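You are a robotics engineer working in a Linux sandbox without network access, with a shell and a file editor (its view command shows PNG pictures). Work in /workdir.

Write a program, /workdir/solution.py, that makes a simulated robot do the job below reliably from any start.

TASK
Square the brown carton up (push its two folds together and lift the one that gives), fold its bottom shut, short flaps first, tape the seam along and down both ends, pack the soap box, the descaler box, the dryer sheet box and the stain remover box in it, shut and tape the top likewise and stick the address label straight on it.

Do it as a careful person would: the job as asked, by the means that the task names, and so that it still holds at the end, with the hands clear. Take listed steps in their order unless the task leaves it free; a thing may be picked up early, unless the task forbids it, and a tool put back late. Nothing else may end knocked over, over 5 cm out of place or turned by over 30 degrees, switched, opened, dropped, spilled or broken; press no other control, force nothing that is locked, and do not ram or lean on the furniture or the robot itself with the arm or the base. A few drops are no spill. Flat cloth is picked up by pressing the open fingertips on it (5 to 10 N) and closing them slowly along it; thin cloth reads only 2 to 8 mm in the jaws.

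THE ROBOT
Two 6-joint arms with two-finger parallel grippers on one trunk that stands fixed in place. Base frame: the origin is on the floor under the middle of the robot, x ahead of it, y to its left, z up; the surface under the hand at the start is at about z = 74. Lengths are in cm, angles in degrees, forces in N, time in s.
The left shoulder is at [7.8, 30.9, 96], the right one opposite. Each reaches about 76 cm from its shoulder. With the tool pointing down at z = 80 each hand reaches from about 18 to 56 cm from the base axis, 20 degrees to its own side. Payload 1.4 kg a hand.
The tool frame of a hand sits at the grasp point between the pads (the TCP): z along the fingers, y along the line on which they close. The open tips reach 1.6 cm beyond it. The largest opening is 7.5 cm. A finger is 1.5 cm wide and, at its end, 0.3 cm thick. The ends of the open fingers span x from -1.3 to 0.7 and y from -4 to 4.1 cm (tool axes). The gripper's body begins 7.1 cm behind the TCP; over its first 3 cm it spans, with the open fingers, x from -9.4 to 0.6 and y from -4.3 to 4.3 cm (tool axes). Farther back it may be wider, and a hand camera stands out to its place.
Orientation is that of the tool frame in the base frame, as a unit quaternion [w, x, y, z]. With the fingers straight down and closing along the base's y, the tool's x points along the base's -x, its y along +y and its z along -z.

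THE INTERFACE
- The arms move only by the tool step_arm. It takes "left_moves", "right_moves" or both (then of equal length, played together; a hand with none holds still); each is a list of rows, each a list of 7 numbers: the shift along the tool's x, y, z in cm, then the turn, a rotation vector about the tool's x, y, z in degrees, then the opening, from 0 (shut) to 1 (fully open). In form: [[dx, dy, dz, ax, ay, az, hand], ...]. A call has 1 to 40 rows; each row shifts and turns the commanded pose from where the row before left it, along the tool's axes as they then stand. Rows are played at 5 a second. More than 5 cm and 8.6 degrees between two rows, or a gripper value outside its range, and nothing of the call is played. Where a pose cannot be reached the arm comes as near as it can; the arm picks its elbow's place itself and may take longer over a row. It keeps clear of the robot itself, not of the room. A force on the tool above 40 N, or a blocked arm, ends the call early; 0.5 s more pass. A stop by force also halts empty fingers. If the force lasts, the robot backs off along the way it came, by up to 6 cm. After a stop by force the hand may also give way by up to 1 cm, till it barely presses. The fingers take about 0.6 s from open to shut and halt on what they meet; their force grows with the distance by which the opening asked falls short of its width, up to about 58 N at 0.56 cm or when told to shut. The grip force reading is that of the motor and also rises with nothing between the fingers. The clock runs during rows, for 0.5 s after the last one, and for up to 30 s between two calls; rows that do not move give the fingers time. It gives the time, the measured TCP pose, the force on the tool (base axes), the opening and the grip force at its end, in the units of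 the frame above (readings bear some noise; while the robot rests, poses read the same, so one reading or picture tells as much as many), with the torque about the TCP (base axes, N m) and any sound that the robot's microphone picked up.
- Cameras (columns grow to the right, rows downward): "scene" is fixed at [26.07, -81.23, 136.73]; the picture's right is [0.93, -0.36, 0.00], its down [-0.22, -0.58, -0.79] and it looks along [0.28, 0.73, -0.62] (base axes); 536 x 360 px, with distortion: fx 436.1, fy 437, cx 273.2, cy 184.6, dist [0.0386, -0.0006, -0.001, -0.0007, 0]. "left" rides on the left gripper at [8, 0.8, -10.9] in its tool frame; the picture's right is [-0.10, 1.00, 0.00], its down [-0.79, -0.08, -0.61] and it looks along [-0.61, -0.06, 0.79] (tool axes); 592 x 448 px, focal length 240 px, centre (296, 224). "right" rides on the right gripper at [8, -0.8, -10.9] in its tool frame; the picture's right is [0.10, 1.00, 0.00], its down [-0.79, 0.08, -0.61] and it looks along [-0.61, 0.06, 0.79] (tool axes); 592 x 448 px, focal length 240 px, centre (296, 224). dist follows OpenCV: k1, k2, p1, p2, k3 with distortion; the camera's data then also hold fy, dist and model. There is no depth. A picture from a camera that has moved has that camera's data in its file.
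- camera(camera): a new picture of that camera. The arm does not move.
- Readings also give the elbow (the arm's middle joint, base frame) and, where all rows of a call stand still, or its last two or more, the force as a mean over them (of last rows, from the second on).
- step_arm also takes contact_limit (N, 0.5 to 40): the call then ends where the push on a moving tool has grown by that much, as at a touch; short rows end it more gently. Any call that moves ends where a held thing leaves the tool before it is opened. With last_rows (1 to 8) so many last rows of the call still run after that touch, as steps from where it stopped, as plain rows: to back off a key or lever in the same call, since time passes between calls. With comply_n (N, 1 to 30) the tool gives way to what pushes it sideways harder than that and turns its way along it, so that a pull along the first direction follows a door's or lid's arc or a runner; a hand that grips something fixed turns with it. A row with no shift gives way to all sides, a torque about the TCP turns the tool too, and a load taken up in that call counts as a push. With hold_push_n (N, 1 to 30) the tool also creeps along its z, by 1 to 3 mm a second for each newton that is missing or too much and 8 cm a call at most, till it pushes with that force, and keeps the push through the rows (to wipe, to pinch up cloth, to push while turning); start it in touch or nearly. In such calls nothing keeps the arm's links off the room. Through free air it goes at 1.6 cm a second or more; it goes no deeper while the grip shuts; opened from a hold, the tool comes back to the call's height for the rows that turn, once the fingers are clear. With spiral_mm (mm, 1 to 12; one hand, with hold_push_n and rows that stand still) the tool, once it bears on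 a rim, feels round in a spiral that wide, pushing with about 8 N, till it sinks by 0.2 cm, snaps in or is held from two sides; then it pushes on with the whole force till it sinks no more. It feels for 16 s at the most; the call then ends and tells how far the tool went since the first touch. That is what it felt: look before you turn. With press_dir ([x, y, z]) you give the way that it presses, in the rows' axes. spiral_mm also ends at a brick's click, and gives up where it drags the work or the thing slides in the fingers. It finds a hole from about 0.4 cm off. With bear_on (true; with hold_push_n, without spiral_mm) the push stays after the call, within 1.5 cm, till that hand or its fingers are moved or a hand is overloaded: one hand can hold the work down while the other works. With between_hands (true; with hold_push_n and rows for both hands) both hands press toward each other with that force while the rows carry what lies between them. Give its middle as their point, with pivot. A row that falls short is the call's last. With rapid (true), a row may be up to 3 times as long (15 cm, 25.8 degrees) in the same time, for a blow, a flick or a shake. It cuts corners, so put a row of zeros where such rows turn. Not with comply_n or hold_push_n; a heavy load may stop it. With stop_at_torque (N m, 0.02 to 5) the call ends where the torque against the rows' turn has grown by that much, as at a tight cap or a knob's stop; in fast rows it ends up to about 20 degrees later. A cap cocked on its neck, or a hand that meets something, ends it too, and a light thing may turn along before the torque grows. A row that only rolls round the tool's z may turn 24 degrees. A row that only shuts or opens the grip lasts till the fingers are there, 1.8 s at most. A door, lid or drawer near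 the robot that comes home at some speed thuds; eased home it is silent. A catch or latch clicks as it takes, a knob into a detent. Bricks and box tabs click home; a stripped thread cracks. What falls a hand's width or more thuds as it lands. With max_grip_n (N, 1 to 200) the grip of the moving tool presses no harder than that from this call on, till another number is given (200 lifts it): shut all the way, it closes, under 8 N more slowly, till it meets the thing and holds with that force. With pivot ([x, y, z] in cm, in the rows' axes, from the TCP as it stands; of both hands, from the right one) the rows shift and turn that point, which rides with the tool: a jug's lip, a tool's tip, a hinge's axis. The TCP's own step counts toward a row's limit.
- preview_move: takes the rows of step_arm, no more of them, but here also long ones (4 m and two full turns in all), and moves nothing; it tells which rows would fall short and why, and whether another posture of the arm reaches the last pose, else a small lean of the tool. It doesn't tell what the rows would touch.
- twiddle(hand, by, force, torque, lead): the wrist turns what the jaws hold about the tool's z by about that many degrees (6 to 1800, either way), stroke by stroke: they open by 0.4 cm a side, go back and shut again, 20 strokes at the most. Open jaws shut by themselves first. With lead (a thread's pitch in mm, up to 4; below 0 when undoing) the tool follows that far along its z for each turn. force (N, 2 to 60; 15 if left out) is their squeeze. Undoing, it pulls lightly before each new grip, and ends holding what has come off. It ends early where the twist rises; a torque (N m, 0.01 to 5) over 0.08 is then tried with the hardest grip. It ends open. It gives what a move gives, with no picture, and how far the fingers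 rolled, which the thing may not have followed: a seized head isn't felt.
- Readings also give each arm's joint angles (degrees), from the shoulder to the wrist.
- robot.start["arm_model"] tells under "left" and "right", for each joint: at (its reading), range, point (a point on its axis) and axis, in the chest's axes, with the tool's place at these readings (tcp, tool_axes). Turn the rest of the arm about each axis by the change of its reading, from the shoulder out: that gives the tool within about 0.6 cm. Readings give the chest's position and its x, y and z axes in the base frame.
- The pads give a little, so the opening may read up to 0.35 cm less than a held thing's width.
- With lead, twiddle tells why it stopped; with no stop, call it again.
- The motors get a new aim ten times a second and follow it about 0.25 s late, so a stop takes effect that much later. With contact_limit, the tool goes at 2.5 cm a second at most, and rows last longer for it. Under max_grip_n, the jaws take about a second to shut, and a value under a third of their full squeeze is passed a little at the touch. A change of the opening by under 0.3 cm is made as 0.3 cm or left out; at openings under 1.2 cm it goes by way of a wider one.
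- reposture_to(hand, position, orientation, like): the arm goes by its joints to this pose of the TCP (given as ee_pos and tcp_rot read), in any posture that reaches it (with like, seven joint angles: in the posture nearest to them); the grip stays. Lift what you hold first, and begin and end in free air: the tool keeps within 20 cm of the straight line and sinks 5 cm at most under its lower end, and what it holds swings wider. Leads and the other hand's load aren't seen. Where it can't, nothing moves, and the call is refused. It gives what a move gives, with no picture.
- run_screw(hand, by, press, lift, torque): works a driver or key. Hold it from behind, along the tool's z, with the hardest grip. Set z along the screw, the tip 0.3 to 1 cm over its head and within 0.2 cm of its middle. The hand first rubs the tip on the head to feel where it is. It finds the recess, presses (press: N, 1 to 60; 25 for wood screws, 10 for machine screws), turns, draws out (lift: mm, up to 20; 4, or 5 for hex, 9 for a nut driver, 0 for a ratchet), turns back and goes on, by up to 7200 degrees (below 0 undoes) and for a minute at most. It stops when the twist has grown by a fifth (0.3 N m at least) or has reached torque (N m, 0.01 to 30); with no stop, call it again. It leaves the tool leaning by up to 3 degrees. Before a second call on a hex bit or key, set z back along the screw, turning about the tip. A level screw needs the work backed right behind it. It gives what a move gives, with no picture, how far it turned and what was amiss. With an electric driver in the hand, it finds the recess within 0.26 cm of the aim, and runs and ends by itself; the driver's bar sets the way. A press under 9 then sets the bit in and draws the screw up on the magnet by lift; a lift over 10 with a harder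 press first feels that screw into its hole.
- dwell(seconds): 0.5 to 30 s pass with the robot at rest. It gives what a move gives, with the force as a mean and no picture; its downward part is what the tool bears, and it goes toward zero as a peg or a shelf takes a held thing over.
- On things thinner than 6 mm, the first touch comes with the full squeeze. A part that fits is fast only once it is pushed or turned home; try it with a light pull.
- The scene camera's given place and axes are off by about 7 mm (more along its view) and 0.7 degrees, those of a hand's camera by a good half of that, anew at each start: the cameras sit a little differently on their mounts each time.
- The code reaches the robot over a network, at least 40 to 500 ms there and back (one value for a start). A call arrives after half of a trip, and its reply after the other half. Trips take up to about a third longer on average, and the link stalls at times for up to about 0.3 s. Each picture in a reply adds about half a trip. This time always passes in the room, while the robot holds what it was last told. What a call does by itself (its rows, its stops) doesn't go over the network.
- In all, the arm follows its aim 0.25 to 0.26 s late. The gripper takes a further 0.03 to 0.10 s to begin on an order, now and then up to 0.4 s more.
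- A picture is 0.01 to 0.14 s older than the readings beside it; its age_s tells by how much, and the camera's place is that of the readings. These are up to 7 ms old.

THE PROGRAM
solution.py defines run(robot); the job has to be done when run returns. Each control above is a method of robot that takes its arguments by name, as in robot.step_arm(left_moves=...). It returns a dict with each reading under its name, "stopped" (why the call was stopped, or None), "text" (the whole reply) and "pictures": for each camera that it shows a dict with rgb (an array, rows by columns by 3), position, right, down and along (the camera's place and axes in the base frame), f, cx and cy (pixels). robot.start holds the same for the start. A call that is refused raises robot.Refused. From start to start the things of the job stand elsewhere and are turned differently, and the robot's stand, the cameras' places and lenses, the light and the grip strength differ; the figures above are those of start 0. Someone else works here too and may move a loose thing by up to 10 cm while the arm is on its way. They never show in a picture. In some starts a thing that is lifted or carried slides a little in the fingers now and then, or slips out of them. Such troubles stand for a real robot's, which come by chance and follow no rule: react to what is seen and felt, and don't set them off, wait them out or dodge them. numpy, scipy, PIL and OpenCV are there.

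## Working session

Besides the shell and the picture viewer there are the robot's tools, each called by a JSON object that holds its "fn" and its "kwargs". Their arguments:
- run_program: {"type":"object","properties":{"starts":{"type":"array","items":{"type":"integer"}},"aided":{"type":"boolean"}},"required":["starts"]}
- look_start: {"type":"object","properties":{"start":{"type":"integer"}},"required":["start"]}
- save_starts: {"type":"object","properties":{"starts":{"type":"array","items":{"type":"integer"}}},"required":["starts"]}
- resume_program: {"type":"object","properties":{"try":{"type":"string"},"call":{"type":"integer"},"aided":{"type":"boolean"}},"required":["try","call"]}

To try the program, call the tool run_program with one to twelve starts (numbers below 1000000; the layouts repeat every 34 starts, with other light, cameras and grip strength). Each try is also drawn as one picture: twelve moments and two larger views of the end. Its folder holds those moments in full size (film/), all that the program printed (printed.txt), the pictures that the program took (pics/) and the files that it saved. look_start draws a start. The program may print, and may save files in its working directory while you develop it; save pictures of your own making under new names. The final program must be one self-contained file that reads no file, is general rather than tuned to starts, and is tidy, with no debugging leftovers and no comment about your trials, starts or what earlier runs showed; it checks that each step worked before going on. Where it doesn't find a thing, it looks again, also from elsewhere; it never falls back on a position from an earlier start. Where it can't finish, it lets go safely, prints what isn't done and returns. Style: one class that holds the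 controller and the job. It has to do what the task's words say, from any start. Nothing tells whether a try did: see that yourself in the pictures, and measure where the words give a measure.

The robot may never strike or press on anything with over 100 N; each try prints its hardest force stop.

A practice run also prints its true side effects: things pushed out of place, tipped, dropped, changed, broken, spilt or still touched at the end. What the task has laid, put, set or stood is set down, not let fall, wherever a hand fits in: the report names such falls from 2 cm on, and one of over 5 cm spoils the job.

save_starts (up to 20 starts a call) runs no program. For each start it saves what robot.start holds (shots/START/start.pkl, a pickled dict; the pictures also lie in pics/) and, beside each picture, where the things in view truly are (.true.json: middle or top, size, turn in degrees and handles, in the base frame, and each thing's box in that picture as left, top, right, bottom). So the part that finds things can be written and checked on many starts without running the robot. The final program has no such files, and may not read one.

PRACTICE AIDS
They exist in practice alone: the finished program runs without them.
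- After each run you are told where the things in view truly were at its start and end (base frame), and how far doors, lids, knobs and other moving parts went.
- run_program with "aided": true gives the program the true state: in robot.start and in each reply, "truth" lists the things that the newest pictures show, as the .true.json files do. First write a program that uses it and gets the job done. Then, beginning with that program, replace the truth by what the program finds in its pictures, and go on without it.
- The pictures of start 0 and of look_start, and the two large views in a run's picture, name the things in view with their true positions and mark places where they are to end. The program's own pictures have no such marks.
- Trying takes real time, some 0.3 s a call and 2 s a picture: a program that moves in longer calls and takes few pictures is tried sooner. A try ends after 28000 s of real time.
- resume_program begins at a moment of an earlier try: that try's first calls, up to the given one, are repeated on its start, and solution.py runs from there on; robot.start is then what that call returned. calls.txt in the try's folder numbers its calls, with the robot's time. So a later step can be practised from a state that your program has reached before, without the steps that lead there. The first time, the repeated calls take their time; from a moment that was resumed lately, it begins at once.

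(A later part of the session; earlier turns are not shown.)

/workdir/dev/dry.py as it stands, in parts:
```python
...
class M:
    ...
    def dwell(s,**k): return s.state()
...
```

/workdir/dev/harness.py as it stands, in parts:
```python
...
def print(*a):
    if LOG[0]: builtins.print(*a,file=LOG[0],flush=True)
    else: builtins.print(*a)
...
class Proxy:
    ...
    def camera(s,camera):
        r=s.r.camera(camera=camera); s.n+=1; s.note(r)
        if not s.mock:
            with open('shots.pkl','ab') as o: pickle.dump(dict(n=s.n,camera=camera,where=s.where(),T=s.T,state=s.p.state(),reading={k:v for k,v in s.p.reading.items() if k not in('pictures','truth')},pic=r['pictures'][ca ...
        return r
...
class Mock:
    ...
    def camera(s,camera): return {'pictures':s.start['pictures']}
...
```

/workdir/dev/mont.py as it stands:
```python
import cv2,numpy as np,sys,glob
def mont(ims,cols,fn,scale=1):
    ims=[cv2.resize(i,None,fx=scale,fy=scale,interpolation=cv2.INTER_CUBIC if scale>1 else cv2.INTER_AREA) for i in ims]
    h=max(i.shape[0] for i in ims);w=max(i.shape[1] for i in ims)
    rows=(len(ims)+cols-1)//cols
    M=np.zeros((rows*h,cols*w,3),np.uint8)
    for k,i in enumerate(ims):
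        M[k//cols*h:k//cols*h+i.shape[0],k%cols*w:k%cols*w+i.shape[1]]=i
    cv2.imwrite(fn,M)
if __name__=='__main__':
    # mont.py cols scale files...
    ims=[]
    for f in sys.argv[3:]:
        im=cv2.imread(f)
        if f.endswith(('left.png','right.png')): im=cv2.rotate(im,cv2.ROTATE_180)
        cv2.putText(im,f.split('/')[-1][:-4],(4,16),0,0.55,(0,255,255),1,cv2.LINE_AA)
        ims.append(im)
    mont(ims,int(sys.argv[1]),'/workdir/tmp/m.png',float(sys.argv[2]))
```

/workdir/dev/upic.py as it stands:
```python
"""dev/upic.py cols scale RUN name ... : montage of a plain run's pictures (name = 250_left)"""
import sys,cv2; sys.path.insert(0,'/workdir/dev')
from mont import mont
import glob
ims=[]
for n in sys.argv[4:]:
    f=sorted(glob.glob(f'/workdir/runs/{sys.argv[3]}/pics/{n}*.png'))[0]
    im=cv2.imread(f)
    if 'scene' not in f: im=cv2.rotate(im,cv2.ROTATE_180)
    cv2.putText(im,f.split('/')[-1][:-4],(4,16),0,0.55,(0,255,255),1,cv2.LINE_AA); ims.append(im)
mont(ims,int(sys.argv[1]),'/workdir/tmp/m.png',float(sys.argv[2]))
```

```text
truly, at the start (base frame, cm): brown carton middle [44.5, -6.7, 74.2], turned -117.0 degrees; soap box middle [42.7, 13.0, 75.6], turned 82.0 degrees; brown carton inside top [40.5, -4.7, 81.8], turned -117.0 degrees; descaler box middle [38.8, 26.7, 76.1], turned 29.0 degrees; dryer sheet box middle [59.1, 9.3, 75.8], turned 103.0 degrees; stain remover box middle [63.9, -8.3, 75.8], turned -77.0 degrees; address label middle [50.2, 27.6, 81.5], turned -104.0 degrees; brown carton back bottom flap middle [29.8, -16.0, 75.1], turned to 0.0 degrees (shut 90.0, open 0.0); brown carton front bottom flap middle [36.6, -2.7, 74.2], turned to 0.0 degrees (shut 90.0, open 0.0); brown carton left bottom flap middle [38.3, -0.2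, 74.8], turned to 0.0 degrees (shut 90.0, open 0.0); brown carton back wall middle [37.7, -20.1, 75.1], turned to 178.0 degrees (shut 90.0, open 0.0); brown carton left wall middle [45.9, -4.0, 74.8], turned to 2.0 degrees (shut 90.0, open 0.0); pump housing middle [37.5, 51.0, 77.2], turned -90.0 degrees; brown carton back top flap middle [45.6, -24.1, 75.1], turned to 0.0 degrees (shut 90.0, open 0.0); brown carton front top flap middle [52.4, -10.8, 74.2], turned to 0.0 degrees (shut 90.0, open 0.0); brown carton left top flap middle [53.4, -7.9, 74.8], turned to 0.0 degrees (shut 90.0, open 0.0)
truly, at the end (base frame, cm): brown carton middle [47.7, -15.5, 79.2], turned -54.0 degrees; address label middle [39.1, -21.7, 84.5], turned -145.0 degrees; pump housing middle [37.5, 51.0, 77.2], turned -90.0 degrees; scrap tray middle [49.4, 52.0, 75.2], turned -90.0 degrees; brown carton back wall middle [35.2, -24.5, 79.2], turned to 89.4 degrees (shut 90.0, open 0.0); brown carton back top flap middle [38.3, -22.3, 84.3], turned to 90.2 degrees (shut 90.0, open 0.0); red tape gun middle [50.6, -45.2, 76.9], turned 24.0 degrees; label feeder middle [52.7, 27.0, 77.7], turned -104.0 degrees; brown carton right wall middle [47.8, -28.6, 79.2], turned to 90.6 degrees (shut 90.0, open 0.0)
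truly, parts that move: brown carton back bottom flap turns from 90 (shut) to 0 (open) degrees: 0 at the start, -1.9 to 90.3 on the way, 90 at the end; brown carton front bottom flap turns from 90 (shut) to 0 (open) degrees: 0 at the start, -0.6 to 90.3 on the way, 90.1 at the end; brown carton left bottom flap turns from 90 (shut) to 0 (open) degrees: 0 at the start, -0.4 to 124.7 on the way, 89.8 at the end; brown carton back wall turns from 90 (shut) to 0 (open) degrees: 178 at the start, 45 to 178 on the way, 89.4 at the end; brown carton left wall turns from 90 (shut) to 0 (open) degrees: 2 at the start, 2 to 135 on the way, 90.6 at the end; brown carton back top flap turns from 90 (shut) to 0 (open) degrees: 0 at the start, -2.5 to 90.3 on the way, 90.2 at the end; brown carton front top flap turns from 90 (shut) to 0 (open) degrees: 0 at the start, -3.1 to 90.3 on the way, 90.2 at the end; brown carton left top flap turns from 90 (shut) to 0 (open) degrees: 0 at the start, -1.8 to 130 on the way, 89.9 at the end
The carton is packed, taped and labelled.

start 2023: the program ran to its end; ended at 1160 s after 609 calls; force stops 0; side effects: none; picture: runs/113_start2023/film.png
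truly, at the start (base frame, cm): brown carton middle [44.3, -14.4, 74.2], turned -84.0 degrees; soap box middle [36.7, 5.4, 75.6], turned 15.0 degrees; brown carton inside top [39.9, -14.8, 81.8], turned -84.0 degrees; descaler box middle [41.0, 15.3, 76.1], turned 126.0 degrees; dryer sheet box middle [57.0, 16.0, 75.8], turned 83.0 degrees; stain remover box middle [52.6, 3.5, 75.8], turned -176.0 degrees; address label middle [66.2, 10.4, 81.5], turned -78.0 degrees; pump housing middle [42.5, 46.0, 77.2], turned -90.0 degrees; brown carton left bottom flap middle [35.6, -12.2, 74.8], turned to 0.0 degrees (shut 90.0, open 0.0); brown carton front bottom flap middle [35.5, -15.3, 74.2], turned to 0.0 degrees (shut 90.0, open 0.0); brown carton left wall middle [44.0, -11.4, 74.8], turned to 2.0 degrees (shut 90.0, open 0.0); brown carton back bottom flap middle [36.9, -30.2, 75.1], turned to 0.0 degrees (shut 90.0, open 0.0); brown carton back wall middle [45.8, -29.3, 75.1], turned to 178.0 degrees (shut 90.0, open 0.0); pump gasket middle [49.9, 66.0, 81.3], turned -90.0 degrees; brown carton left top flap middle [52.5, -10.6, 74.8], turned to 0.0 degrees (shut 90.0, open 0.0); brown carton front top flap middle [53.2, -13.5, 74.2], turned to 0.0 degrees (shut 90.0, open 0.0)
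truly, at the end (base frame, cm): brown carton middle [48.2, -16.1, 79.2], turned -51.0 degrees; address label middle [40.6, -22.8, 84.5], turned -142.0 degrees; scrap tray middle [54.4, 47.0, 75.2], turned -90.0 degrees; brown carton back wall middle [36.4, -25.9, 79.2], turned to 90.9 degrees (shut 90.0, open 0.0); red tape gun middle [49.7, -52.8, 76.9], turned 12.0 degrees; brown carton back top flap middle [39.3, -23.5, 84.3], turned to 90.2 degrees (shut 90.0, open 0.0); brown carton right wall middle [49.0, -29.4, 79.2], turned to 89.1 degrees (shut 90.0, open 0.0); brown carton left top flap middle [38.0, -15.6, 83.9], turned to 89.9 degrees (shut 90.0, open 0.0); brown carton front top flap middle [45.2, -18.5, 84.3], turned to 90.2 degrees (shut 90.0, open 0.0)
truly, parts that move: brown carton left bottom flap turns from 90 (shut) to 0 (open) degrees: 0 at the start, -0.1 to 127 on the way, 89.8 at the end; brown carton front bottom flap turns from 90 (shut) to 0 (open) degrees: 0 at the start, -0.2 to 90.3 on the way, 90.1 at the end; brown carton left wall turns from 90 (shut) to 0 (open) degrees: 2 at the start, 2 to 135 on the way, 89.1 at the end; brown carton back bottom flap turns from 90 (shut) to 0 (open) degrees: 0 at the start, -1.9 to 90.3 on the way, 90 at the end; brown carton back wall turns from 90 (shut) to 0 (open) degrees: 178 at the start, 45 to 178 on the way, 90.9 at the end; brown carton left top flap turns from 90 (shut) to 0 (open) degrees: 0 at the start, -1.5 to 130 on the way, 89.9 at the end; brown carton front top flap turns from 90 (shut) to 0 (open) degrees: 0 at the start, -2 to 90.3 on the way, 90.2 at the end; brown carton back top flap turns from 90 (shut) to 0 (open) degrees: 0 at the start, -5.6 to 90.3 on the way, 90.2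 at the end
The carton is packed, taped and labelled.
```

View /workdir/runs/113_start2015/film.png

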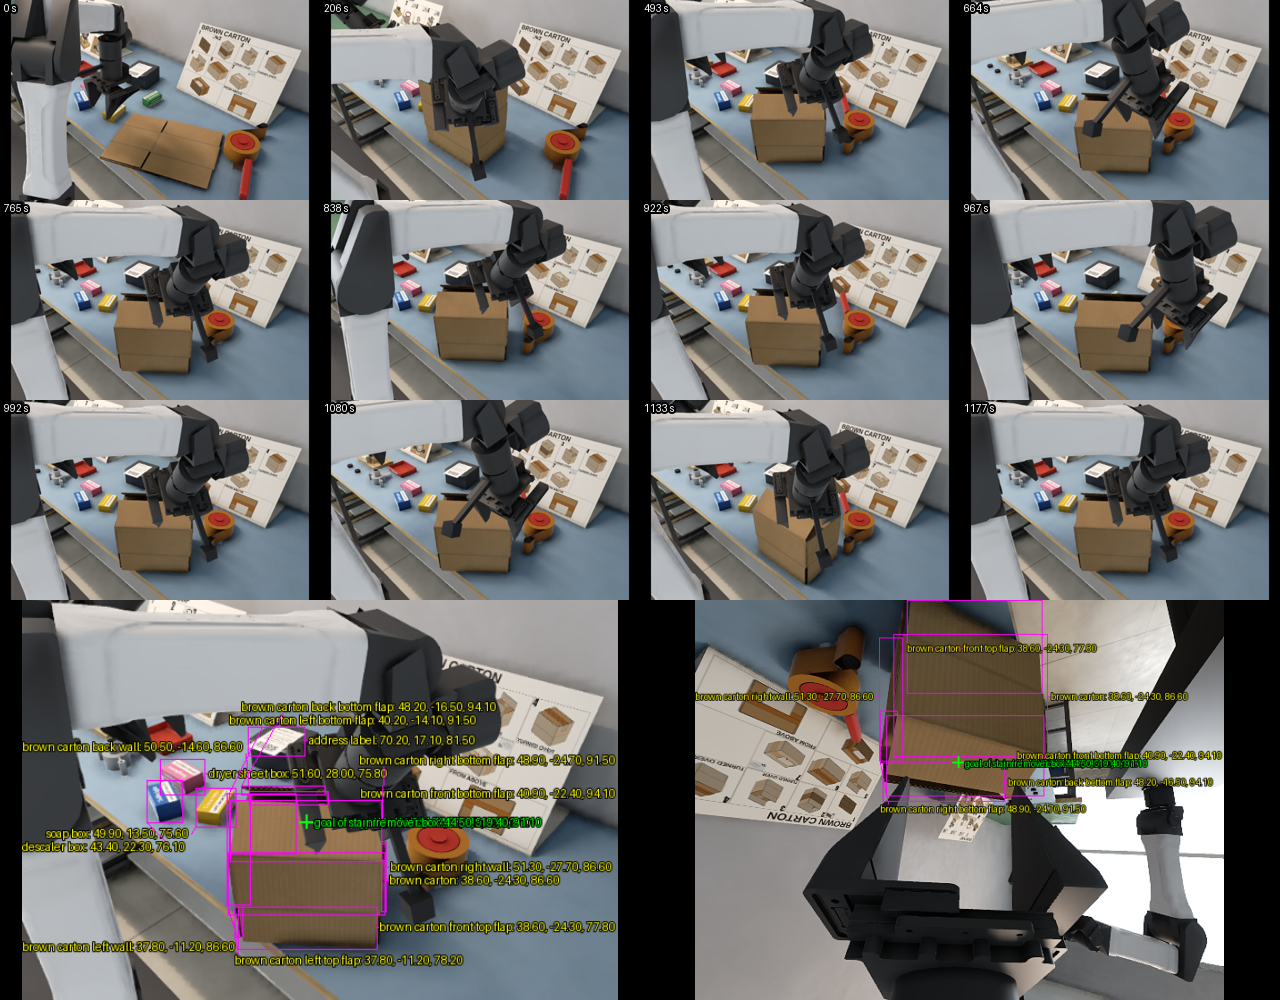

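```bash
cd /workdir; sed -n 500,802p src/e_job.py; ls runs/113_start2015/pics/*.png | sed 's/.*\///; s/.png//; s/_left/L/; s/_right/R/; s/_scene/S/' | tr '\n' ' '; grep reposture runs/113_start2015/calls.txt | awk '{printf "%s:%s ",$1,$2}'
```

```text
        self.set_carton(upper=SHUT)

    def press_long_flaps(self, v):
        """Come down on the long flaps with the left hand's jaws across the seam, starting so far to the near side."""
        across, aside = self.axes @ down(180, 42), ZERO
        self.move(left=(self.at(8, v, 8.5), across, 1))
        self.reach(LEFT, (self.at(HOLD, v, 6.5),))
        for shift, height, opening, force in ((0.8, 4.4, 1, 1), (0.4, 3.4, 1, 4), (0, 2.2, 0.85, 8), (0, 0.9, 0.45, 16)):
            goal = self.at(HOLD, shift * v, height)
            self.move(left=(*pushing(LEFT, goal + aside, across, -force * (Z + 0.2 * self.axes[:, 0]), max_lag=11), opening), step=1, wait=1)
            aside = aside + 0.8 * self.axes[:, 1] * ((goal - self.tip(LEFT)) @ self.axes[:, 1])

    # ------------------------------------------------------------------ taping

    def set_gun(self, x, y, yaw):
        """Note where the gun's roll lies and the heading from its handle to its head."""
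        self.gun = vec(x, y, yaw)
        for name, (middle, half) in GUN_PARTS.items():
            self.obstacles[name] = (*self.on_gun(middle), half)

    def on_gun(self, point, axes=np.eye(3), pose=None):
        """A point and axes of the lying gun, in the base frame."""
        x, y, yaw = self.gun if pose is None else pose
        frame = rot(Z, yaw)
        return vec(x, y, TABLE + GUN_HEIGHT) + (point - ROLL) @ frame.T, frame @ axes

    def gun_trouble(self, grip, pose):
        """How awkward it is for the right hand to take the lying gun in this grip; inf where it cannot."""
        p, axes = self.on_gun(*GUN_GRIPS[grip], pose)
        q, margin = self.posture(RIGHT, p, axes)
        margin = min(margin, *[self.posture(RIGHT, near, axes)[1] + 4 for near in (p - 6 * axes[:, 2], p + 8 * Z)])
        gap = self.clearance(RIGHT, q, 1, (*GUN_PARTS, 'table', 'arm')) if margin > 4 else 0
        balls, others = self.on_gun(GUN_BALLS[:, :3], pose=pose)[0], [box for name, box in self.obstacles.items() if name not in GUN_PARTS]
        room, past_carton = ((box_distance(balls, *boxes) - GUN_BALLS[:, 3]).min() for boxes in (others, [self.obstacles['carton']]))
        if gap < 0.5 or (past_carton < 2 and pose is not self.gun):
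            return np.inf
        nearness = 2 * max(0, 2.5 - room)**2 + 2 * max(0, 4.5 - past_carton)**2 + 2 * max(0, 3 - gap)**2
        return 0.02 * max(0, 18 - margin)**2 + nearness + 60 * (1 - self.table_round(pose, 6))

    def table_round(self, place, radius):
        """The share of a circle round this place that lies on the table."""
        return sample(self.on_table, (place + radius * RING - GRID[0, 0])[:, 1::-1]).mean()

    def plan_gun_way(self, arrival):
        """The easiest way to move the lying gun, as a list of (grip, pose); arrival gives the cost of ending so."""
        turns = round(360 / GUN_STEP[2])
        x, y, yaw = map(round, (self.gun - self.gun_home) / GUN_STEP)
        first, troubles = (x, y, yaw % turns), {}

        def held(node):
            return node[0], self.gun if node[1:] == first else self.gun_home + GUN_STEP * node[1:]

        def grasps(place):
            pose = held((0, *place))[1]
            missed = Counter(grip for grip, where in self.gun_misses if norm(wrap(where - pose) / GUN_STEP) < 1.3)
            return [(12 * missed[grip]**2, (grip, *place)) for grip in range(len(GUN_GRIPS))]

        queue = sorted((cost, False, [node]) for cost, node in grasps(first))
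        while queue:
            cost, arrived, way = heapq.heappop(queue)
            grip, x, y, yaw = node = way[-1]
            if arrived:
                return [held(node) for node in way]
            if node in troubles:
                continue
            trouble = troubles[node] = self.gun_trouble(*held(node))
            if trouble == np.inf:
                continue
            cost += trouble * (0.5 if len(way) > 1 and way[-2][0] == grip else 2)
            steps = [((i * i + j * j + k * k)**0.5 * (1.3 if grip else 1), (grip, x + i, y + j, (yaw + k) % turns))
                     for i, j, k in product((-1, 0, 1), repeat=3)]
            for more, onward in steps + [(9 + trouble + more, onward) for more, onward in grasps(node[1:])]:
                if onward not in troubles:
                    heapq.heappush(queue, (cost + more, False, way + [onward]))
            if (more := arrival(*held(node))) < np.inf:
                heapq.heappush(queue, (cost + more + trouble, True, way))
        raise RuntimeError('the tape gun is out of reach')

    def gun_aim(self, roller, gun_axes, force=ZERO, borne=1):
        """Aim for the roller of the held gun; the hand bears this share of its weight."""
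        axes = gun_axes @ self.held_gun.T
        weight = Z * GUN_WEIGHT * borne
        return pushing(RIGHT, roller, axes, force + weight, np.cross(gun_axes @ (GUN_MASS_CENTRE - ROLLER), weight), self.roller)

    def over_table(self, rise, borne=1):
        """Aim that holds the gun flat, so high over where it is noted to lie."""
        return self.gun_aim(*self.on_gun(ROLLER + rise * Z), borne=borne)

    def grasp_gun(self, grip):
        """Look at the gun from close by and take its handle. False if it lies elsewhere or was missed."""
        point, tool = GUN_GRIPS[grip]
        expected, (p, axes) = self.gun, self.on_gun(point, tool)
        above = self.choose(RIGHT, [(0.3 * (10 - back) + 0.2 * abs(aside), p - back * axes[:, 2] + aside * axes[:, 0])
                                    for back in (10, 8, 6) for aside in (0, 3, -3)], lambda p: [(p, axes, 1)], GUN_PARTS)
        self.travel(RIGHT, above, axes, 1)
        self.see_gun()
        if not self.gun_moved:
            self.gun_home = self.gun
        if norm(wrap(self.gun - expected) / GUN_STEP) > 0.7:
            return False
        p, axes = self.on_gun(point, tool)
        if self.reach(RIGHT, (p - 5 * axes[:, 2], axes), (p, None), within=1.5):
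            self.grip(RIGHT, 0, max_grip_n=200)
        self.gun_moved, self.held_gun = True, tool.T
        self.roller = self.held_gun @ (ROLLER - point) + TIP
        if 1.7 < self.gap(RIGHT) < 2.7:
            self.load[RIGHT] = np.column_stack([(GUN_BALLS[:, :3] - ROLLER) @ self.held_gun.T + self.roller, GUN_BALLS[:, 3]])
            return True
        self.gun_misses.append((grip, self.gun))
        self.release_gun()
        return False

    def release_gun(self):
        self.load[RIGHT] = EMPTY
        self.set_gun(*self.gun)
        self.grip(RIGHT, 1)
        self.move(right=(self.tip(RIGHT) + 7 * Z, None))

    def lay_gun_down(self):
        self.move(right=[self.over_table(0.5), self.over_table(0, 0)], point=self.roller, step=1, wait=2)
        self.release_gun()

    def bring_gun(self, arrival):
        """Move the gun, close over the table and changing grips as needed, to where arrival is cheapest; it ends in the hand."""
        for attempt in range(12):
            way = self.plan_gun_way(arrival)
            grip, aims = way[0][0], []
            self.trace('gun way ' + ' '.join(f'{g}:{pose}' for (g, pose), (h, _) in zip(way, way[1:] + [(-1, 0)]) if g != h))
            if not self.grasp_gun(grip):
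                continue
            leg = list(takewhile(lambda held: held[0] == grip, way))
            for _, pose in leg:
                self.set_gun(*pose)
                aims.append(self.over_table(0.3, 0.7) if grip else self.over_table(2.5))
            try:
                self.move(right=aims, point=self.roller, step=2.5, turn=5, wait=1)
            except Lost:
                self.find_gun()
                continue
            if len(leg) == len(way):
                return
            self.lay_gun_down()
        raise RuntimeError('the tape gun could not be taken')

    def taping_start(self):
        """Place of the roller and axes of the gun, beside the carton's right end and in the left camera's sight."""
        return self.at(-HALF_LONG - 6, 0, 3), working_gun(heading(self.axes[:, 0]), 25)

    def gun_distance(self, pose):
        """How far the lying gun is from the middle of the carton's working space."""
        return (norm(self.on_gun(GUN_BALLS[:, :3], pose=pose)[0][:, :2] - self.spot) - GUN_BALLS[:, 3]).min()

    def gun_readiness(self, grip, pose):
        """Cost of taping with the gun taken up so."""
        if grip or self.gun_distance(pose) < 16:
            return np.inf
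        roller, axes = self.taping_start()
        way = 0.3 * abs(wrap(pose[2] - heading(axes[:, 2]))) + 0.5 * norm((self.on_gun(GUN_GRIPS[0][0], pose=pose)[0] - roller)[:2])
        return way + 30 * (1 - self.table_round(pose, 15))

    def take_gun(self):
        for attempt in range(4):
            self.bring_gun(self.gun_readiness)
            for name in GUN_PARTS:
                del self.obstacles[name]
            try:
                self.move(right=self.over_table(5), point=self.roller, step=2)
                return self.travel(RIGHT, *self.gun_aim(*self.taping_start()), point=self.roller, speed=0.7)
            except Lost:
                self.find_gun()
        raise RuntimeError('the tape gun could not be held')

    def make_way_for_gun(self):
        """Set the carton where it leaves the hand room to take the gun."""
        centre, axes = self.centre, self.axes
        others = [box for name, box in self.obstacles.items() if name != 'carton']

        def cost(step):
            self.set_carton(centre + vec(*step[:2], 0), rot(Z, step[2]) @ axes)
            foot = vec(*self.centre[:2], TABLE + 2) + (FOOT * vec(HALF_LONG + 3, HALF_SHORT, 0)) @ self.axes.T
            trouble = min(99, *[self.gun_trouble(grip, self.gun) for grip in range(len(GUN_GRIPS))])
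            nearness = 10 * max(0, 2 - box_distance(foot, *others).min()) + 5 * max(0, self.table_edge + 9 - self.centre[0])
            return trouble + nearness + 0.5 * norm(step * vec(1, 1, 0.1))

        step = min(map(np.array, product((0, -3, 3), (0, 4, 8, 12), vec(0, 0.5, 1) * (FOLD_YAW - heading(axes[:, 0])))), key=cost)
        self.set_carton(centre, axes)
        if step.any():
            self.shift(centre[:2] + step[:2], heading(axes[:, 0]) + step[2], centre[2] - TABLE - 1)

    def recover_gun(self):
        """Find the gun again and, where it has fallen near the carton, bring it away."""
        self.find_gun()
        if self.gun_distance(self.gun) < 16:
            self.see_carton(flaps=[SHUT[2:], TENT[2:]])
            self.make_way_for_gun()
            self.bring_gun(lambda grip, pose: self.gun_readiness(0, pose) + 4 * max(0, 21 - self.gun_distance(pose)))
            self.lay_gun_down()

    def put_gun_down(self):
        self.travel(RIGHT, *self.over_table(5), point=self.roller, speed=0.7)
        self.lay_gun_down()

    def roll(self, *way):
        """Lead the roller through (u, w, lean, push along u, push down), making good what the tape holds back."""
        for u, w, lean, along, onto in way:
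            goal, push, ahead = self.at(u, 0, LID + w), self.axes[:, 0] * along - Z * onto, self.axes[:, 0]
            free = np.eye(3) - np.outer(push, push) / max(push @ push, 1e-9)
            self.drag = free @ self.drag
            for attempt in range(3):
                aim = self.gun_aim(goal + self.drag, working_gun(heading(ahead), lean), push)
                self.move(right=aim, point=self.roller, step=0.8, wait=1)
                error = goal - self.tip(RIGHT, self.roller)
                self.trace(f'roller error {error @ self.axes}')
                if onto and error[2] > 2 and u < 9:
                    raise RuntimeError('the roller slipped off the carton')
                error = free @ error - ahead * min(0, ahead @ error) * (onto and u < 0)  # never back towards the edge
                self.drag = np.clip(self.drag + 0.7 * error, -3, 3)
                if norm(error @ self.axes * vec(1, 1.4, 1)) < 0.7:
                    break

    def feel_wall(self, u, *press):
        """Press the roller on the right wall, and learn from where it stops how it sits below the hand."""
        for attempt in range(3):
            self.roll((u, *press))
            late = (self.tip(RIGHT, self.roller) - self.at(u + WALL_GIVE, 0, 0)) @ self.axes[:, 0]
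            self.trace(f'late {late:.1f}')
            self.roller = self.roller - np.clip(late, -1.5, 1.5) * self.axes[:, 0] @ self.pose(RIGHT)[1]
            if abs(late) < 0.5:
                return

    def hold_long_flaps(self):
        """See to it that the left hand holds both long flaps shut."""
        for attempt in range(4):
            if norm(self.tip(LEFT) - self.at(HOLD, 0, 0.9)) < 3:
                if self.see_seam():
                    return
                self.move(left=[(self.tip(LEFT) + Z, self.axes @ down(180, 42)), (self.at(8, 0, 9), None, 1)], step=2)
                self.see_carton([LEFT], flaps=[TENT[2:], SHUT[2:]])
            self.travel(LEFT, self.at(8, 0, 10), self.axes @ down(180, 42), 1)
            self.press_long_flaps(0)
        raise RuntimeError('the long flaps did not shut')

    def tape(self):
        """Tape the upper seam, if need be again and pressing harder, until one strip covers it and both ends."""
        strips = 0
        for attempt in range(7):
            self.whole = False
            try:
                self.tape_seam(min(strips, 2))
                strips += 1
            except RuntimeError as trouble:
                self.trace(f'TROUBLE {trouble}')
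                self.free_hands(RIGHT, LEFT)
                with suppress(RuntimeError):
                    self.recover_gun()
            if self.see_tape() and (self.whole or strips > 2 or attempt > 4):
                return
            if self.strayed(self.taping_spot, TAPE_YAW, 3.5):
                with suppress(RuntimeError):
                    self.shift(self.taping_spot, TAPE_YAW, self.centre[2] - TABLE - 1)
        raise RuntimeError('the tape does not cover the seam and both ends')

    def tape_seam(self, harder):
        """Roll tape up the right end, along the seam and down the left end, and note whether it stayed whole."""
        beside = self.choose(LEFT, [(0.15 * abs(yaw - 132) + 0.1 * abs(tilt - 60), self.axes @ down(yaw, tilt, -60))
                                    for yaw in (132, 140, 148, 156) for tilt in (60, 66)],
                             lambda axes: [(self.at(7, -5.6, w), axes, 0) for w in (4, 0.8)], ('carton', 'arm'))
        wall, side, top = HALF_LONG + 1.45, 6.5 + harder / 2, 10 + harder / 2
        self.take_gun()
        self.hold_long_flaps()
        self.drag, self.heard = ZERO, ''
        for look in range(3):
            self.roll((-wall - 3, 3, 25, 0, 0))
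            offset = self.see_roller()
            self.roller = self.roller + offset * self.axes[:, 1] @ self.pose(RIGHT)[1]
            if abs(offset) < 0.8:
                break
        self.roll((-wall - 4, -3, 8, 0, 0))
        for force in (side, side + 2):
            self.roll((-wall - 1, -4.7, 4, 0, 0))
            self.feel_wall(-wall, -4.7, 4, force, 0)
            self.roll((-wall, -3, 7, force, 0))
            if 'rip' in self.heard:
                break
        else:
            raise RuntimeError('the tape did not stick')
        self.trace(f'wall {(self.tip(RIGHT, self.roller) - self.at(-wall, 0, 0)) @ self.axes[:, 0]:.1f}')
        self.roll((-wall, -1.5, 15, force, 0), (-wall, -1, 18, 1, 0), (-wall, 2.2, 25, 0, 0), (-9.6, 2.2, 25, 0, 0),
                  (-9.6, 1.3, 25, 0, top - 1), (-7.5, 1.3, 25, 0, top), (-5, 1.3, 25, 0, top), (-5, 1.3, 25, 0, 6))
        self.move(left=[(self.at(HOLD, 0, 1.2), self.axes @ down(180, 42)), (self.at(9.5, 0, 2.4), None), (self.at(17, -2, 3.5), None, 0)], step=2)
        self.travel(LEFT, self.at(7, -5.6, 4), beside)
        self.move(left=[(self.at(7, -5.6, 1.5), None), pushing(LEFT, self.at(7, -5.6, 0.8), beside, -15 * Z, max_lag=11)], step=1, wait=1)
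        self.roll((-5, 1.3, 25, 0, top), (-1, 1.3, 36, 0, top), (3, 1.3, 44, 0, top), (7, 1.3, 48, 0, top), (9.7, 1.3, 48, 0, top - 1), (9.9, 1.3, 48, 0, 2),
                  (wall + 0.7, 1, 50, 0, 0), (wall + 0.7, -1.2, 53, 0, 0), *[(wall, w, 53, -side, 0) for w in (-1.2, -2.5, -3.8)])
        self.whole = 'snap' not in self.heard
        self.roll((wall, -5, 53, -side, 0))
        self.drag = ZERO
        self.roll((wall, -5, 53, -1, 0), (wall + 2, -5, 50, 0, 0), (wall + 10, -4, 42, 0, 0), (wall + 7, 2, 40, 0, 0), (wall - 2, 5, 35, 0, 0))
        self.move(left=[(self.at(7, -5.6, 0.8), beside), (self.at(7, -5.6, 2.6), None)], step=1, wait=1)
        self.move(left=(self.at(12, -10, 6), None))
        self.trace(f'tape [whole {self.whole}')
        self.put_gun_down()

000L 000R 000S 003L 005R 006S 009L 010R 012S 016L 017S 040S 041L 042R 046L 047R 049S 066S 067L 068R 082S 083L 084R 099S 100L 101R 111S 112L 113R 123S 124L 150L 151R 152S 175S 176R 203R 204S 214R 215S 228R 229S 233R 234S 237L 238R 239S 242L 243R 244S 247L 248R 249S 252S 253L 254R 267S 268L 269R 271S 272L 273R 276S 277L 278R 291S 292L 293R 295S 296L 297R 299S 300L 301R 303R 304S 307L 308R 309S 312L 313R 314S 317L 318R 319S 322S 323L 324R 337S 338L 339R 342S 343L 344R 347S 348L 349R 352S 353L 354R 367S 368L 369R 371R 372S 375L 376R 377S 380L 381R 382S 385L 386R 387S 390S 391L 392R 394S 395L 396R 408S 409L 410R 412S 413L 414R 417S 418L 419R 431S 432L 433R 435R 436S 439L 440R 441S 444L 445R 446S 449L 450R 451S 454S 455L 456R 468S 469L 470R 472S 473L 474R 477S 478L 479R 491S 492L 493R 495S 496L 497R 499S 500L 501R 503R 504S 507S 508L 509R 521S 522L 523R 525S 526L 527R 529S 530L 531R 543S 544L 545R 547R 548S 551L 552R 553S 556L 557R 558S 561L 562R 563S 566S 567L 568R 580S 581L 582R 584S 585L 586R 589S 590L 591R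 603S 604L 605R 607R 608S 611L 612R 613S 616L 617R 618S 621L 622R 623S 626S 627L 628R 640S 641L 642R 644S 645L 646R 649S 650L 651R 663S 664L 665R 190:419.6 191:420.7 
```

```bash
cd /workdir; python dev/upic.py 3 0.7 113_start2015 176 203 204 214 215 228 233 238 239; sed -n 160,215p runs/113_start2015/calls.txt | awk '{printf "%s:%s:%s ",$1,$2,substr($4,1,4)}'
```

```text
160:348.1:step 161:349.8:step 162:352.4:step 163:353.9:step 164:355.3:step 165:357.1:step 166:358.9:step 167:361.0:step 168:363.5:step 169:365.9:step 170:371.4:step 171:371.9:came 172:372.5:came 173:374.5:step 174:376.4:step 175:378.3:step 176:386.1:step 177:388.7:step 178:390.6:step 179:392.1:step 180:401.3:step 181:401.7:came 182:402.3:came 183:404.4:step 184:406.4:step 185:407.6:step 186:409.5:step 187:411.5:step 188:412.9:step 189:418.6:step 190:419.6:repo 191:420.7:repo 192:424.0:step 193:427.1:step 194:427.4:came 195:427.9:came 196:430.5:step 197:432.6:step 198:433.7:step 199:434.1:came 200:434.7:came 201:436.6:step 202:438.8:step 203:439.2:came 204:439.8:came 205:440.4:came 206:442.6:step 207:445.1:step 208:445.6:came 209:446.1:came 210:446.7:came 211:449.1:step 212:451.0:step 213:451.3:came 214:451.9:came 215:452.4:came 
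```

View /workdir/tmp/m.png

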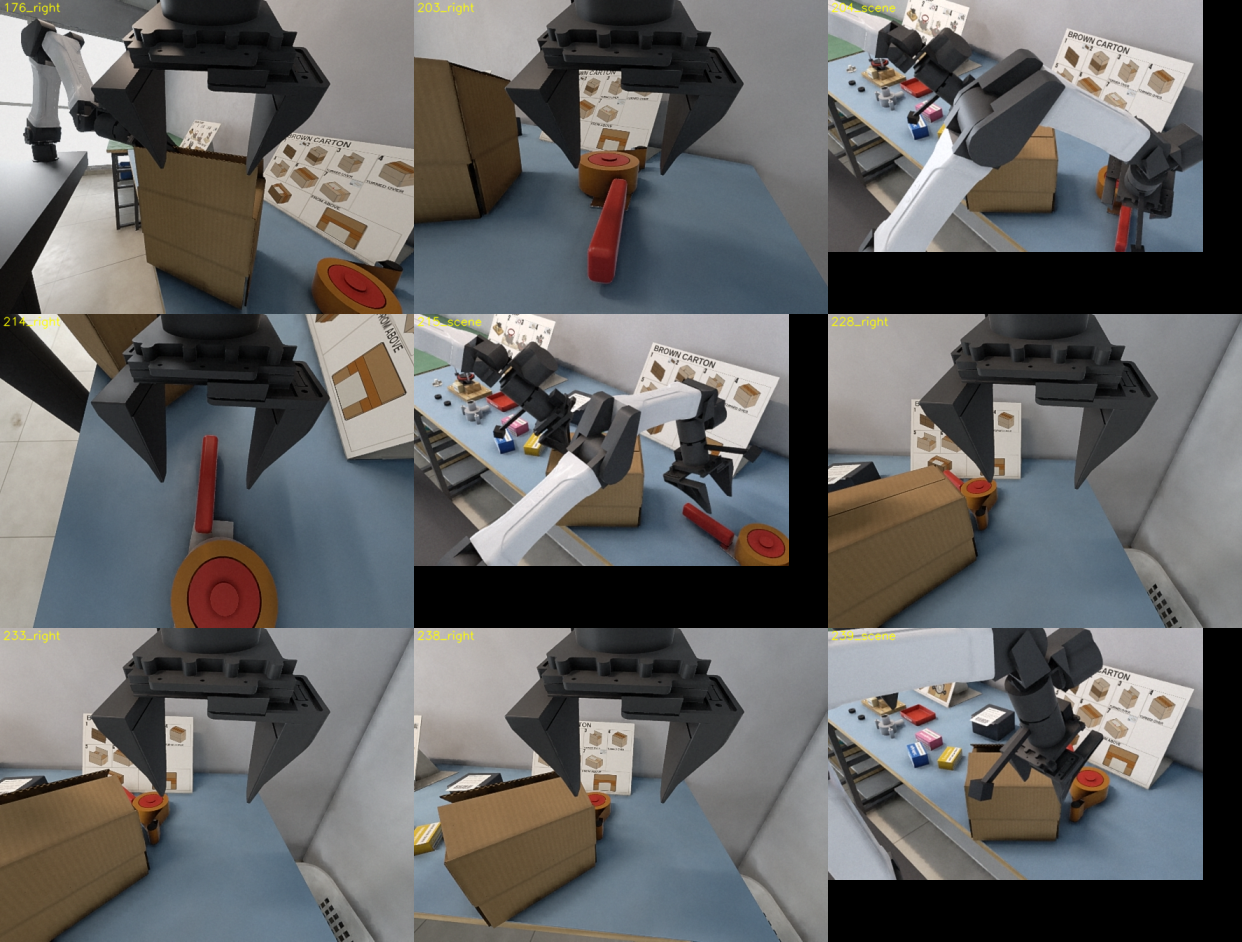

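```bash
cd /workdir; cat > solution.py <<'Q'
def run(robot):
    print('\n'.join(l for l in robot.start['text'].split('\n') if 'reach' in l or 'pos' in l or 'rot' in l or 'stop' in l or 'heard' in l))
    robot.dwell(seconds=2)
    for c in ('scene','right'):
        for t in robot.camera(camera=c)['truth']:
            if 'gun' in t['name']: print(t)
Q
python - <<'E'
import glob,re
for f in sorted(glob.glob('runs/*/log.txt')):
    if int(f.split('/')[1][:3])<79: continue
    L=open(f).read().split('\n')
    for i,l in enumerate(L):
        if 'held thing left' in l and ('gun' in l[:70] or 'roll' in l[:70] or 'tape' in l[:70]):
            nxt=[x.strip()[:90] for x in L[i+1:i+60] if 'gun way' in x or 'TROUBLE' in x or 'saw gun' in x][:3]
            print(f.split('/')[1],re.sub(r':\d+','',l[:75]),'|',nxt, 'FAILED' if any('FAILED' in x for x in L) else '')
E
```

```text
079_start1 #505 travel/take_gun/tape_seam/tape R[ 46.1 -45.1  82.4] | ['gun way 0:[ 43.2 -51.4 228.3]', 'saw gun moved [-0.   0.4  0.2] err [-0.8 -1.  -0.5] q0.82', 'TROUBLE the tape did not stick'] FAILED
081_start11 #232 travel/put_gun_down/tape_seam/tape R[ 51.2 -50.   9 | ['TROUBLE the right hand lost what it held'] FAILED
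082_start19 #545 bring_gun/take_gun/tape_seam/tape R[ 51.6 -47.3  7 | ['gun way 0:[ 51.7 -54.8 247.6]', 'saw gun moved [-0.1 -0.  -0.1] err [ 1.3 -0.3  1.4] q0.76', 'gun way 0:[ 51.4 -55.4 251.5]'] FAILED
082_start19 #560 take_gun/tape_seam/tape R[ 52.6 -47.6  81.4] e0.8 F1 g0 | ['gun way 0:[ 51.4 -55.4 251.5]', 'saw gun moved [ 0.   0.1 -0. ] err [ 1.3 -0.2  1.5] q0.75'] FAILED
092_start350 #198 travel/take_gun/tape_seam/tape R[ 51.1 -35.8  95.3] | ['TROUBLE the tape gun is out of reach', 'TROUBLE the tape gun is out of reach', 'TROUBLE the tape gun is out of reach'] FAILED
092_start353 #553 travel/take_gun/tape_seam/tape R[ 47.1 -42.3  81.5] | ['gun way 0:[ 44.1 -52.7 230. ]', 'saw gun moved [-0.7 -0.3 -0.4] err [-1.5 -1.1  0.7] q0.86', 'gun way 0:[ 44.1 -52.7 230. ]'] FAILED
097_start350 #198 travel/take_gun/tape_seam/tape R[ 52.2 -34.8  94.9] | ['TROUBLE the tape gun is out of reach', 'gun way 4:[ 42.2 -49.3 225.4] 0:[ 42.2 -49.3 225.4]', 'saw gun moved [ 0.3 -0.2  0.8] err [1. 0. 2.] q0.80'] FAILED
097_start350 #425 bring_gun/take_gun/tape_seam/tape R[ 47.2 -49.5  7 | ['gun way 0:[ 49.2 -56.3 245.4]', 'saw gun moved [ 0.  -0.1 -0. ] err [1.3 0.  1.4] q0.88', 'TROUBLE the left arm has no clear way to [ 41. -17. 101.]'] FAILED
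102_start425 #193 roll/tape_seam/tape R[ 55.1 -32.  109.6] e0.9 F1 g0.00  | ['TROUBLE the right hand lost what it held', 'gun way 0:[ 52.6 -52.2 251.2]', 'TROUBLE the tape gun was not found'] FAILED
```

{"fn": "resume_program", "kwargs": {"try": "113_start2015", "call": 189, "aided": true}}

```text
start 2015: the program ran to its end; ended at 423 s after 3 calls; force stops 0; side effects: parcel back bottom is still touched; parcel front bottom is still touched; picture: runs/114_start2015/film.png
truly, at the start (base frame, cm): brown carton middle [45.9, -12.0, 74.2], turned -68.0 degrees; soap box middle [47.8, 6.8, 75.6], turned 13.0 degrees; brown carton inside top [41.8, -13.7, 81.8], turned -68.0 degrees; descaler box middle [43.4, 22.3, 76.1], turned 71.0 degrees; dryer sheet box middle [51.6, 28.0, 75.8], turned 92.0 degrees; stain remover box middle [64.0, 2.1, 75.8], turned 178.0 degrees; address label middle [70.2, 17.1, 81.5], turned -79.0 degrees; brown carton left bottom flap middle [36.9, -12.5, 74.8], turned to 0.0 degrees (shut 90.0, open 0.0); brown carton front bottom flap middle [37.7, -15.4, 74.2], turned to 0.0 degrees (shut 90.0, open 0.0); brown carton left wall middle [44.7, -9.2, 74.8], turned to 2.0 degrees (shut 90.0, open 0.0); brown carton left top flap middle [52.6, -6.0, 74.8], turned to 0.0 degrees (shut 90.0, open 0.0); brown carton back bottom flap middle [43.4, -29.3, 75.1], turned to 0.0 degrees (shut 90.0, open 0.0); brown carton front top flap middle [54.1, -8.6, 74.2], turned to 0.0 degrees (shut 90.0, open 0.0); brown carton back wall middle [51.6, -25.9, 75.1], turned to 178.0 degrees (shut 90.0, open 0.0); brown carton right bottom flap middle [44.9, -31.9, 74.4], turned to -0.0 degrees (shut 90.0, open 0.0); brown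 carton back top flap middle [59.8, -22.5, 75.1], turned to 0.0 degrees (shut 90.0, open 0.0)
truly, at the end (base frame, cm): brown carton middle [40.4, -24.4, 86.6], turned -48.0 degrees; soap box middle [49.9, 13.5, 75.6], turned 30.0 degrees; brown carton inside top [46.1, -19.3, 91.1], turned -48.0 degrees; descaler box middle [43.4, 22.3, 76.1], turned 71.0 degrees; dryer sheet box middle [51.6, 28.0, 75.8], turned 92.0 degrees; stain remover box middle [64.0, 2.1, 75.8], turned 178.0 degrees; address label middle [70.2, 17.1, 81.5], turned -79.0 degrees; brown carton left bottom flap middle [41.5, -14.0, 91.4], turned to 89.0 degrees (shut 90.0, open 0.0); brown carton front bottom flap middle [43.1, -21.9, 92.7], turned to 75.8 degrees (shut 90.0, open 0.0); brown carton back bottom flap middle [48.9, -16.4, 92.7], turned to 75.2 degrees (shut 90.0, open 0.0); brown carton left wall middle [38.9, -11.2, 86.6], turned to 90.7 degrees (shut 90.0, open 0.0); brown carton back wall middle [51.7, -14.0, 86.6], turned to 89.3 degrees (shut 90.0, open 0.0); brown carton right bottom flap middle [50.6, -24.3, 91.4], turned to 89.0 degrees (shut 90.0, open 0.0); brown carton left top flap middle [38.9, -11.3, 78.2], turned to 1.0 degrees (shut 90.0, open 0.0); brown carton right wall middle [53.2, -27.1, 86.6], turned to 90.7 degrees (shut 90.0, open 0.0); brown carton front top flap middle [40.5, -24.3, 77.8], turned to 1.5 degrees (shut 90.0, open 0.0)
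truly, parts that move: brown carton left bottom flap turns from 90 (shut) to 0 (open) degrees: 0 at the start, -0.2 to 125.7 on the way, 89 at the end; brown carton front bottom flap turns from 90 (shut) to 0 (open) degrees: 0 at the start, -1.5 to 90.3 on the way, 75.8 at the end; brown carton left wall turns from 90 (shut) to 0 (open) degrees: 2 at the start, 2 to 135 on the way, 90.7 at the end; brown carton left top flap turns from 90 (shut) to 0 (open) degrees: 0 at the start, 0 to 1.4 on the way, 1 at the end; brown carton back bottom flap turns from 90 (shut) to 0 (open) degrees: 0 at the start, -3.5 to 89.1 on the way, 75.2 at the end; brown carton front top flap turns from 90 (shut) to 0 (open) degrees: 0 at the start, -1.7 to 3.5 on the way, 1.5 at the end; brown carton back wall turns from 90 (shut) to 0 (open) degrees: 178 at the start, 45 to 178 on the way, 89.3 at the end; brown carton right bottom flap turns from 90 (shut) to 0 (open) degrees: -0 at the start, -1.2 to 119.3 on the way, 89 at the end
left_ee_pos: [41.21, -14.27, 95.14]
left_tcp_rot: [0.373, 0.371, 0.839, -0.138]
right_ee_pos: [54.88, -28.28, 113.68]
right_tcp_rot: [0.598, -0.412, 0.684, -0.064]
chest position: [-0.01, -0.02, 96.01]
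stopped in row 20 (right hand): the held thing left the tool; the commanded pose is now the measured one
```

```bash
cd /workdir; cp tmp/sol_113.py solution.py
```

```text
(no output)
```

```bash
cd /workdir; cmp solution.py tmp/sol_113.py && echo same; wc -l src/*.py solution.py; ls | head -80
```

```text
same
   165 src/a_base.py
    40 src/b_things.py
   203 src/b_vision.py
   249 src/c_control.py
   359 src/d_vision.py
  1236 src/e_job.py
  2233 solution.py
  4485 total
dev
pics
runs
shots
solution.py
src
src_073
src_074
src_075
src_077
src_079
src_082
src_085
src_086
src_089
src_092
src_102
src_106
src_113
start0
tmp
tools_mont.py
```

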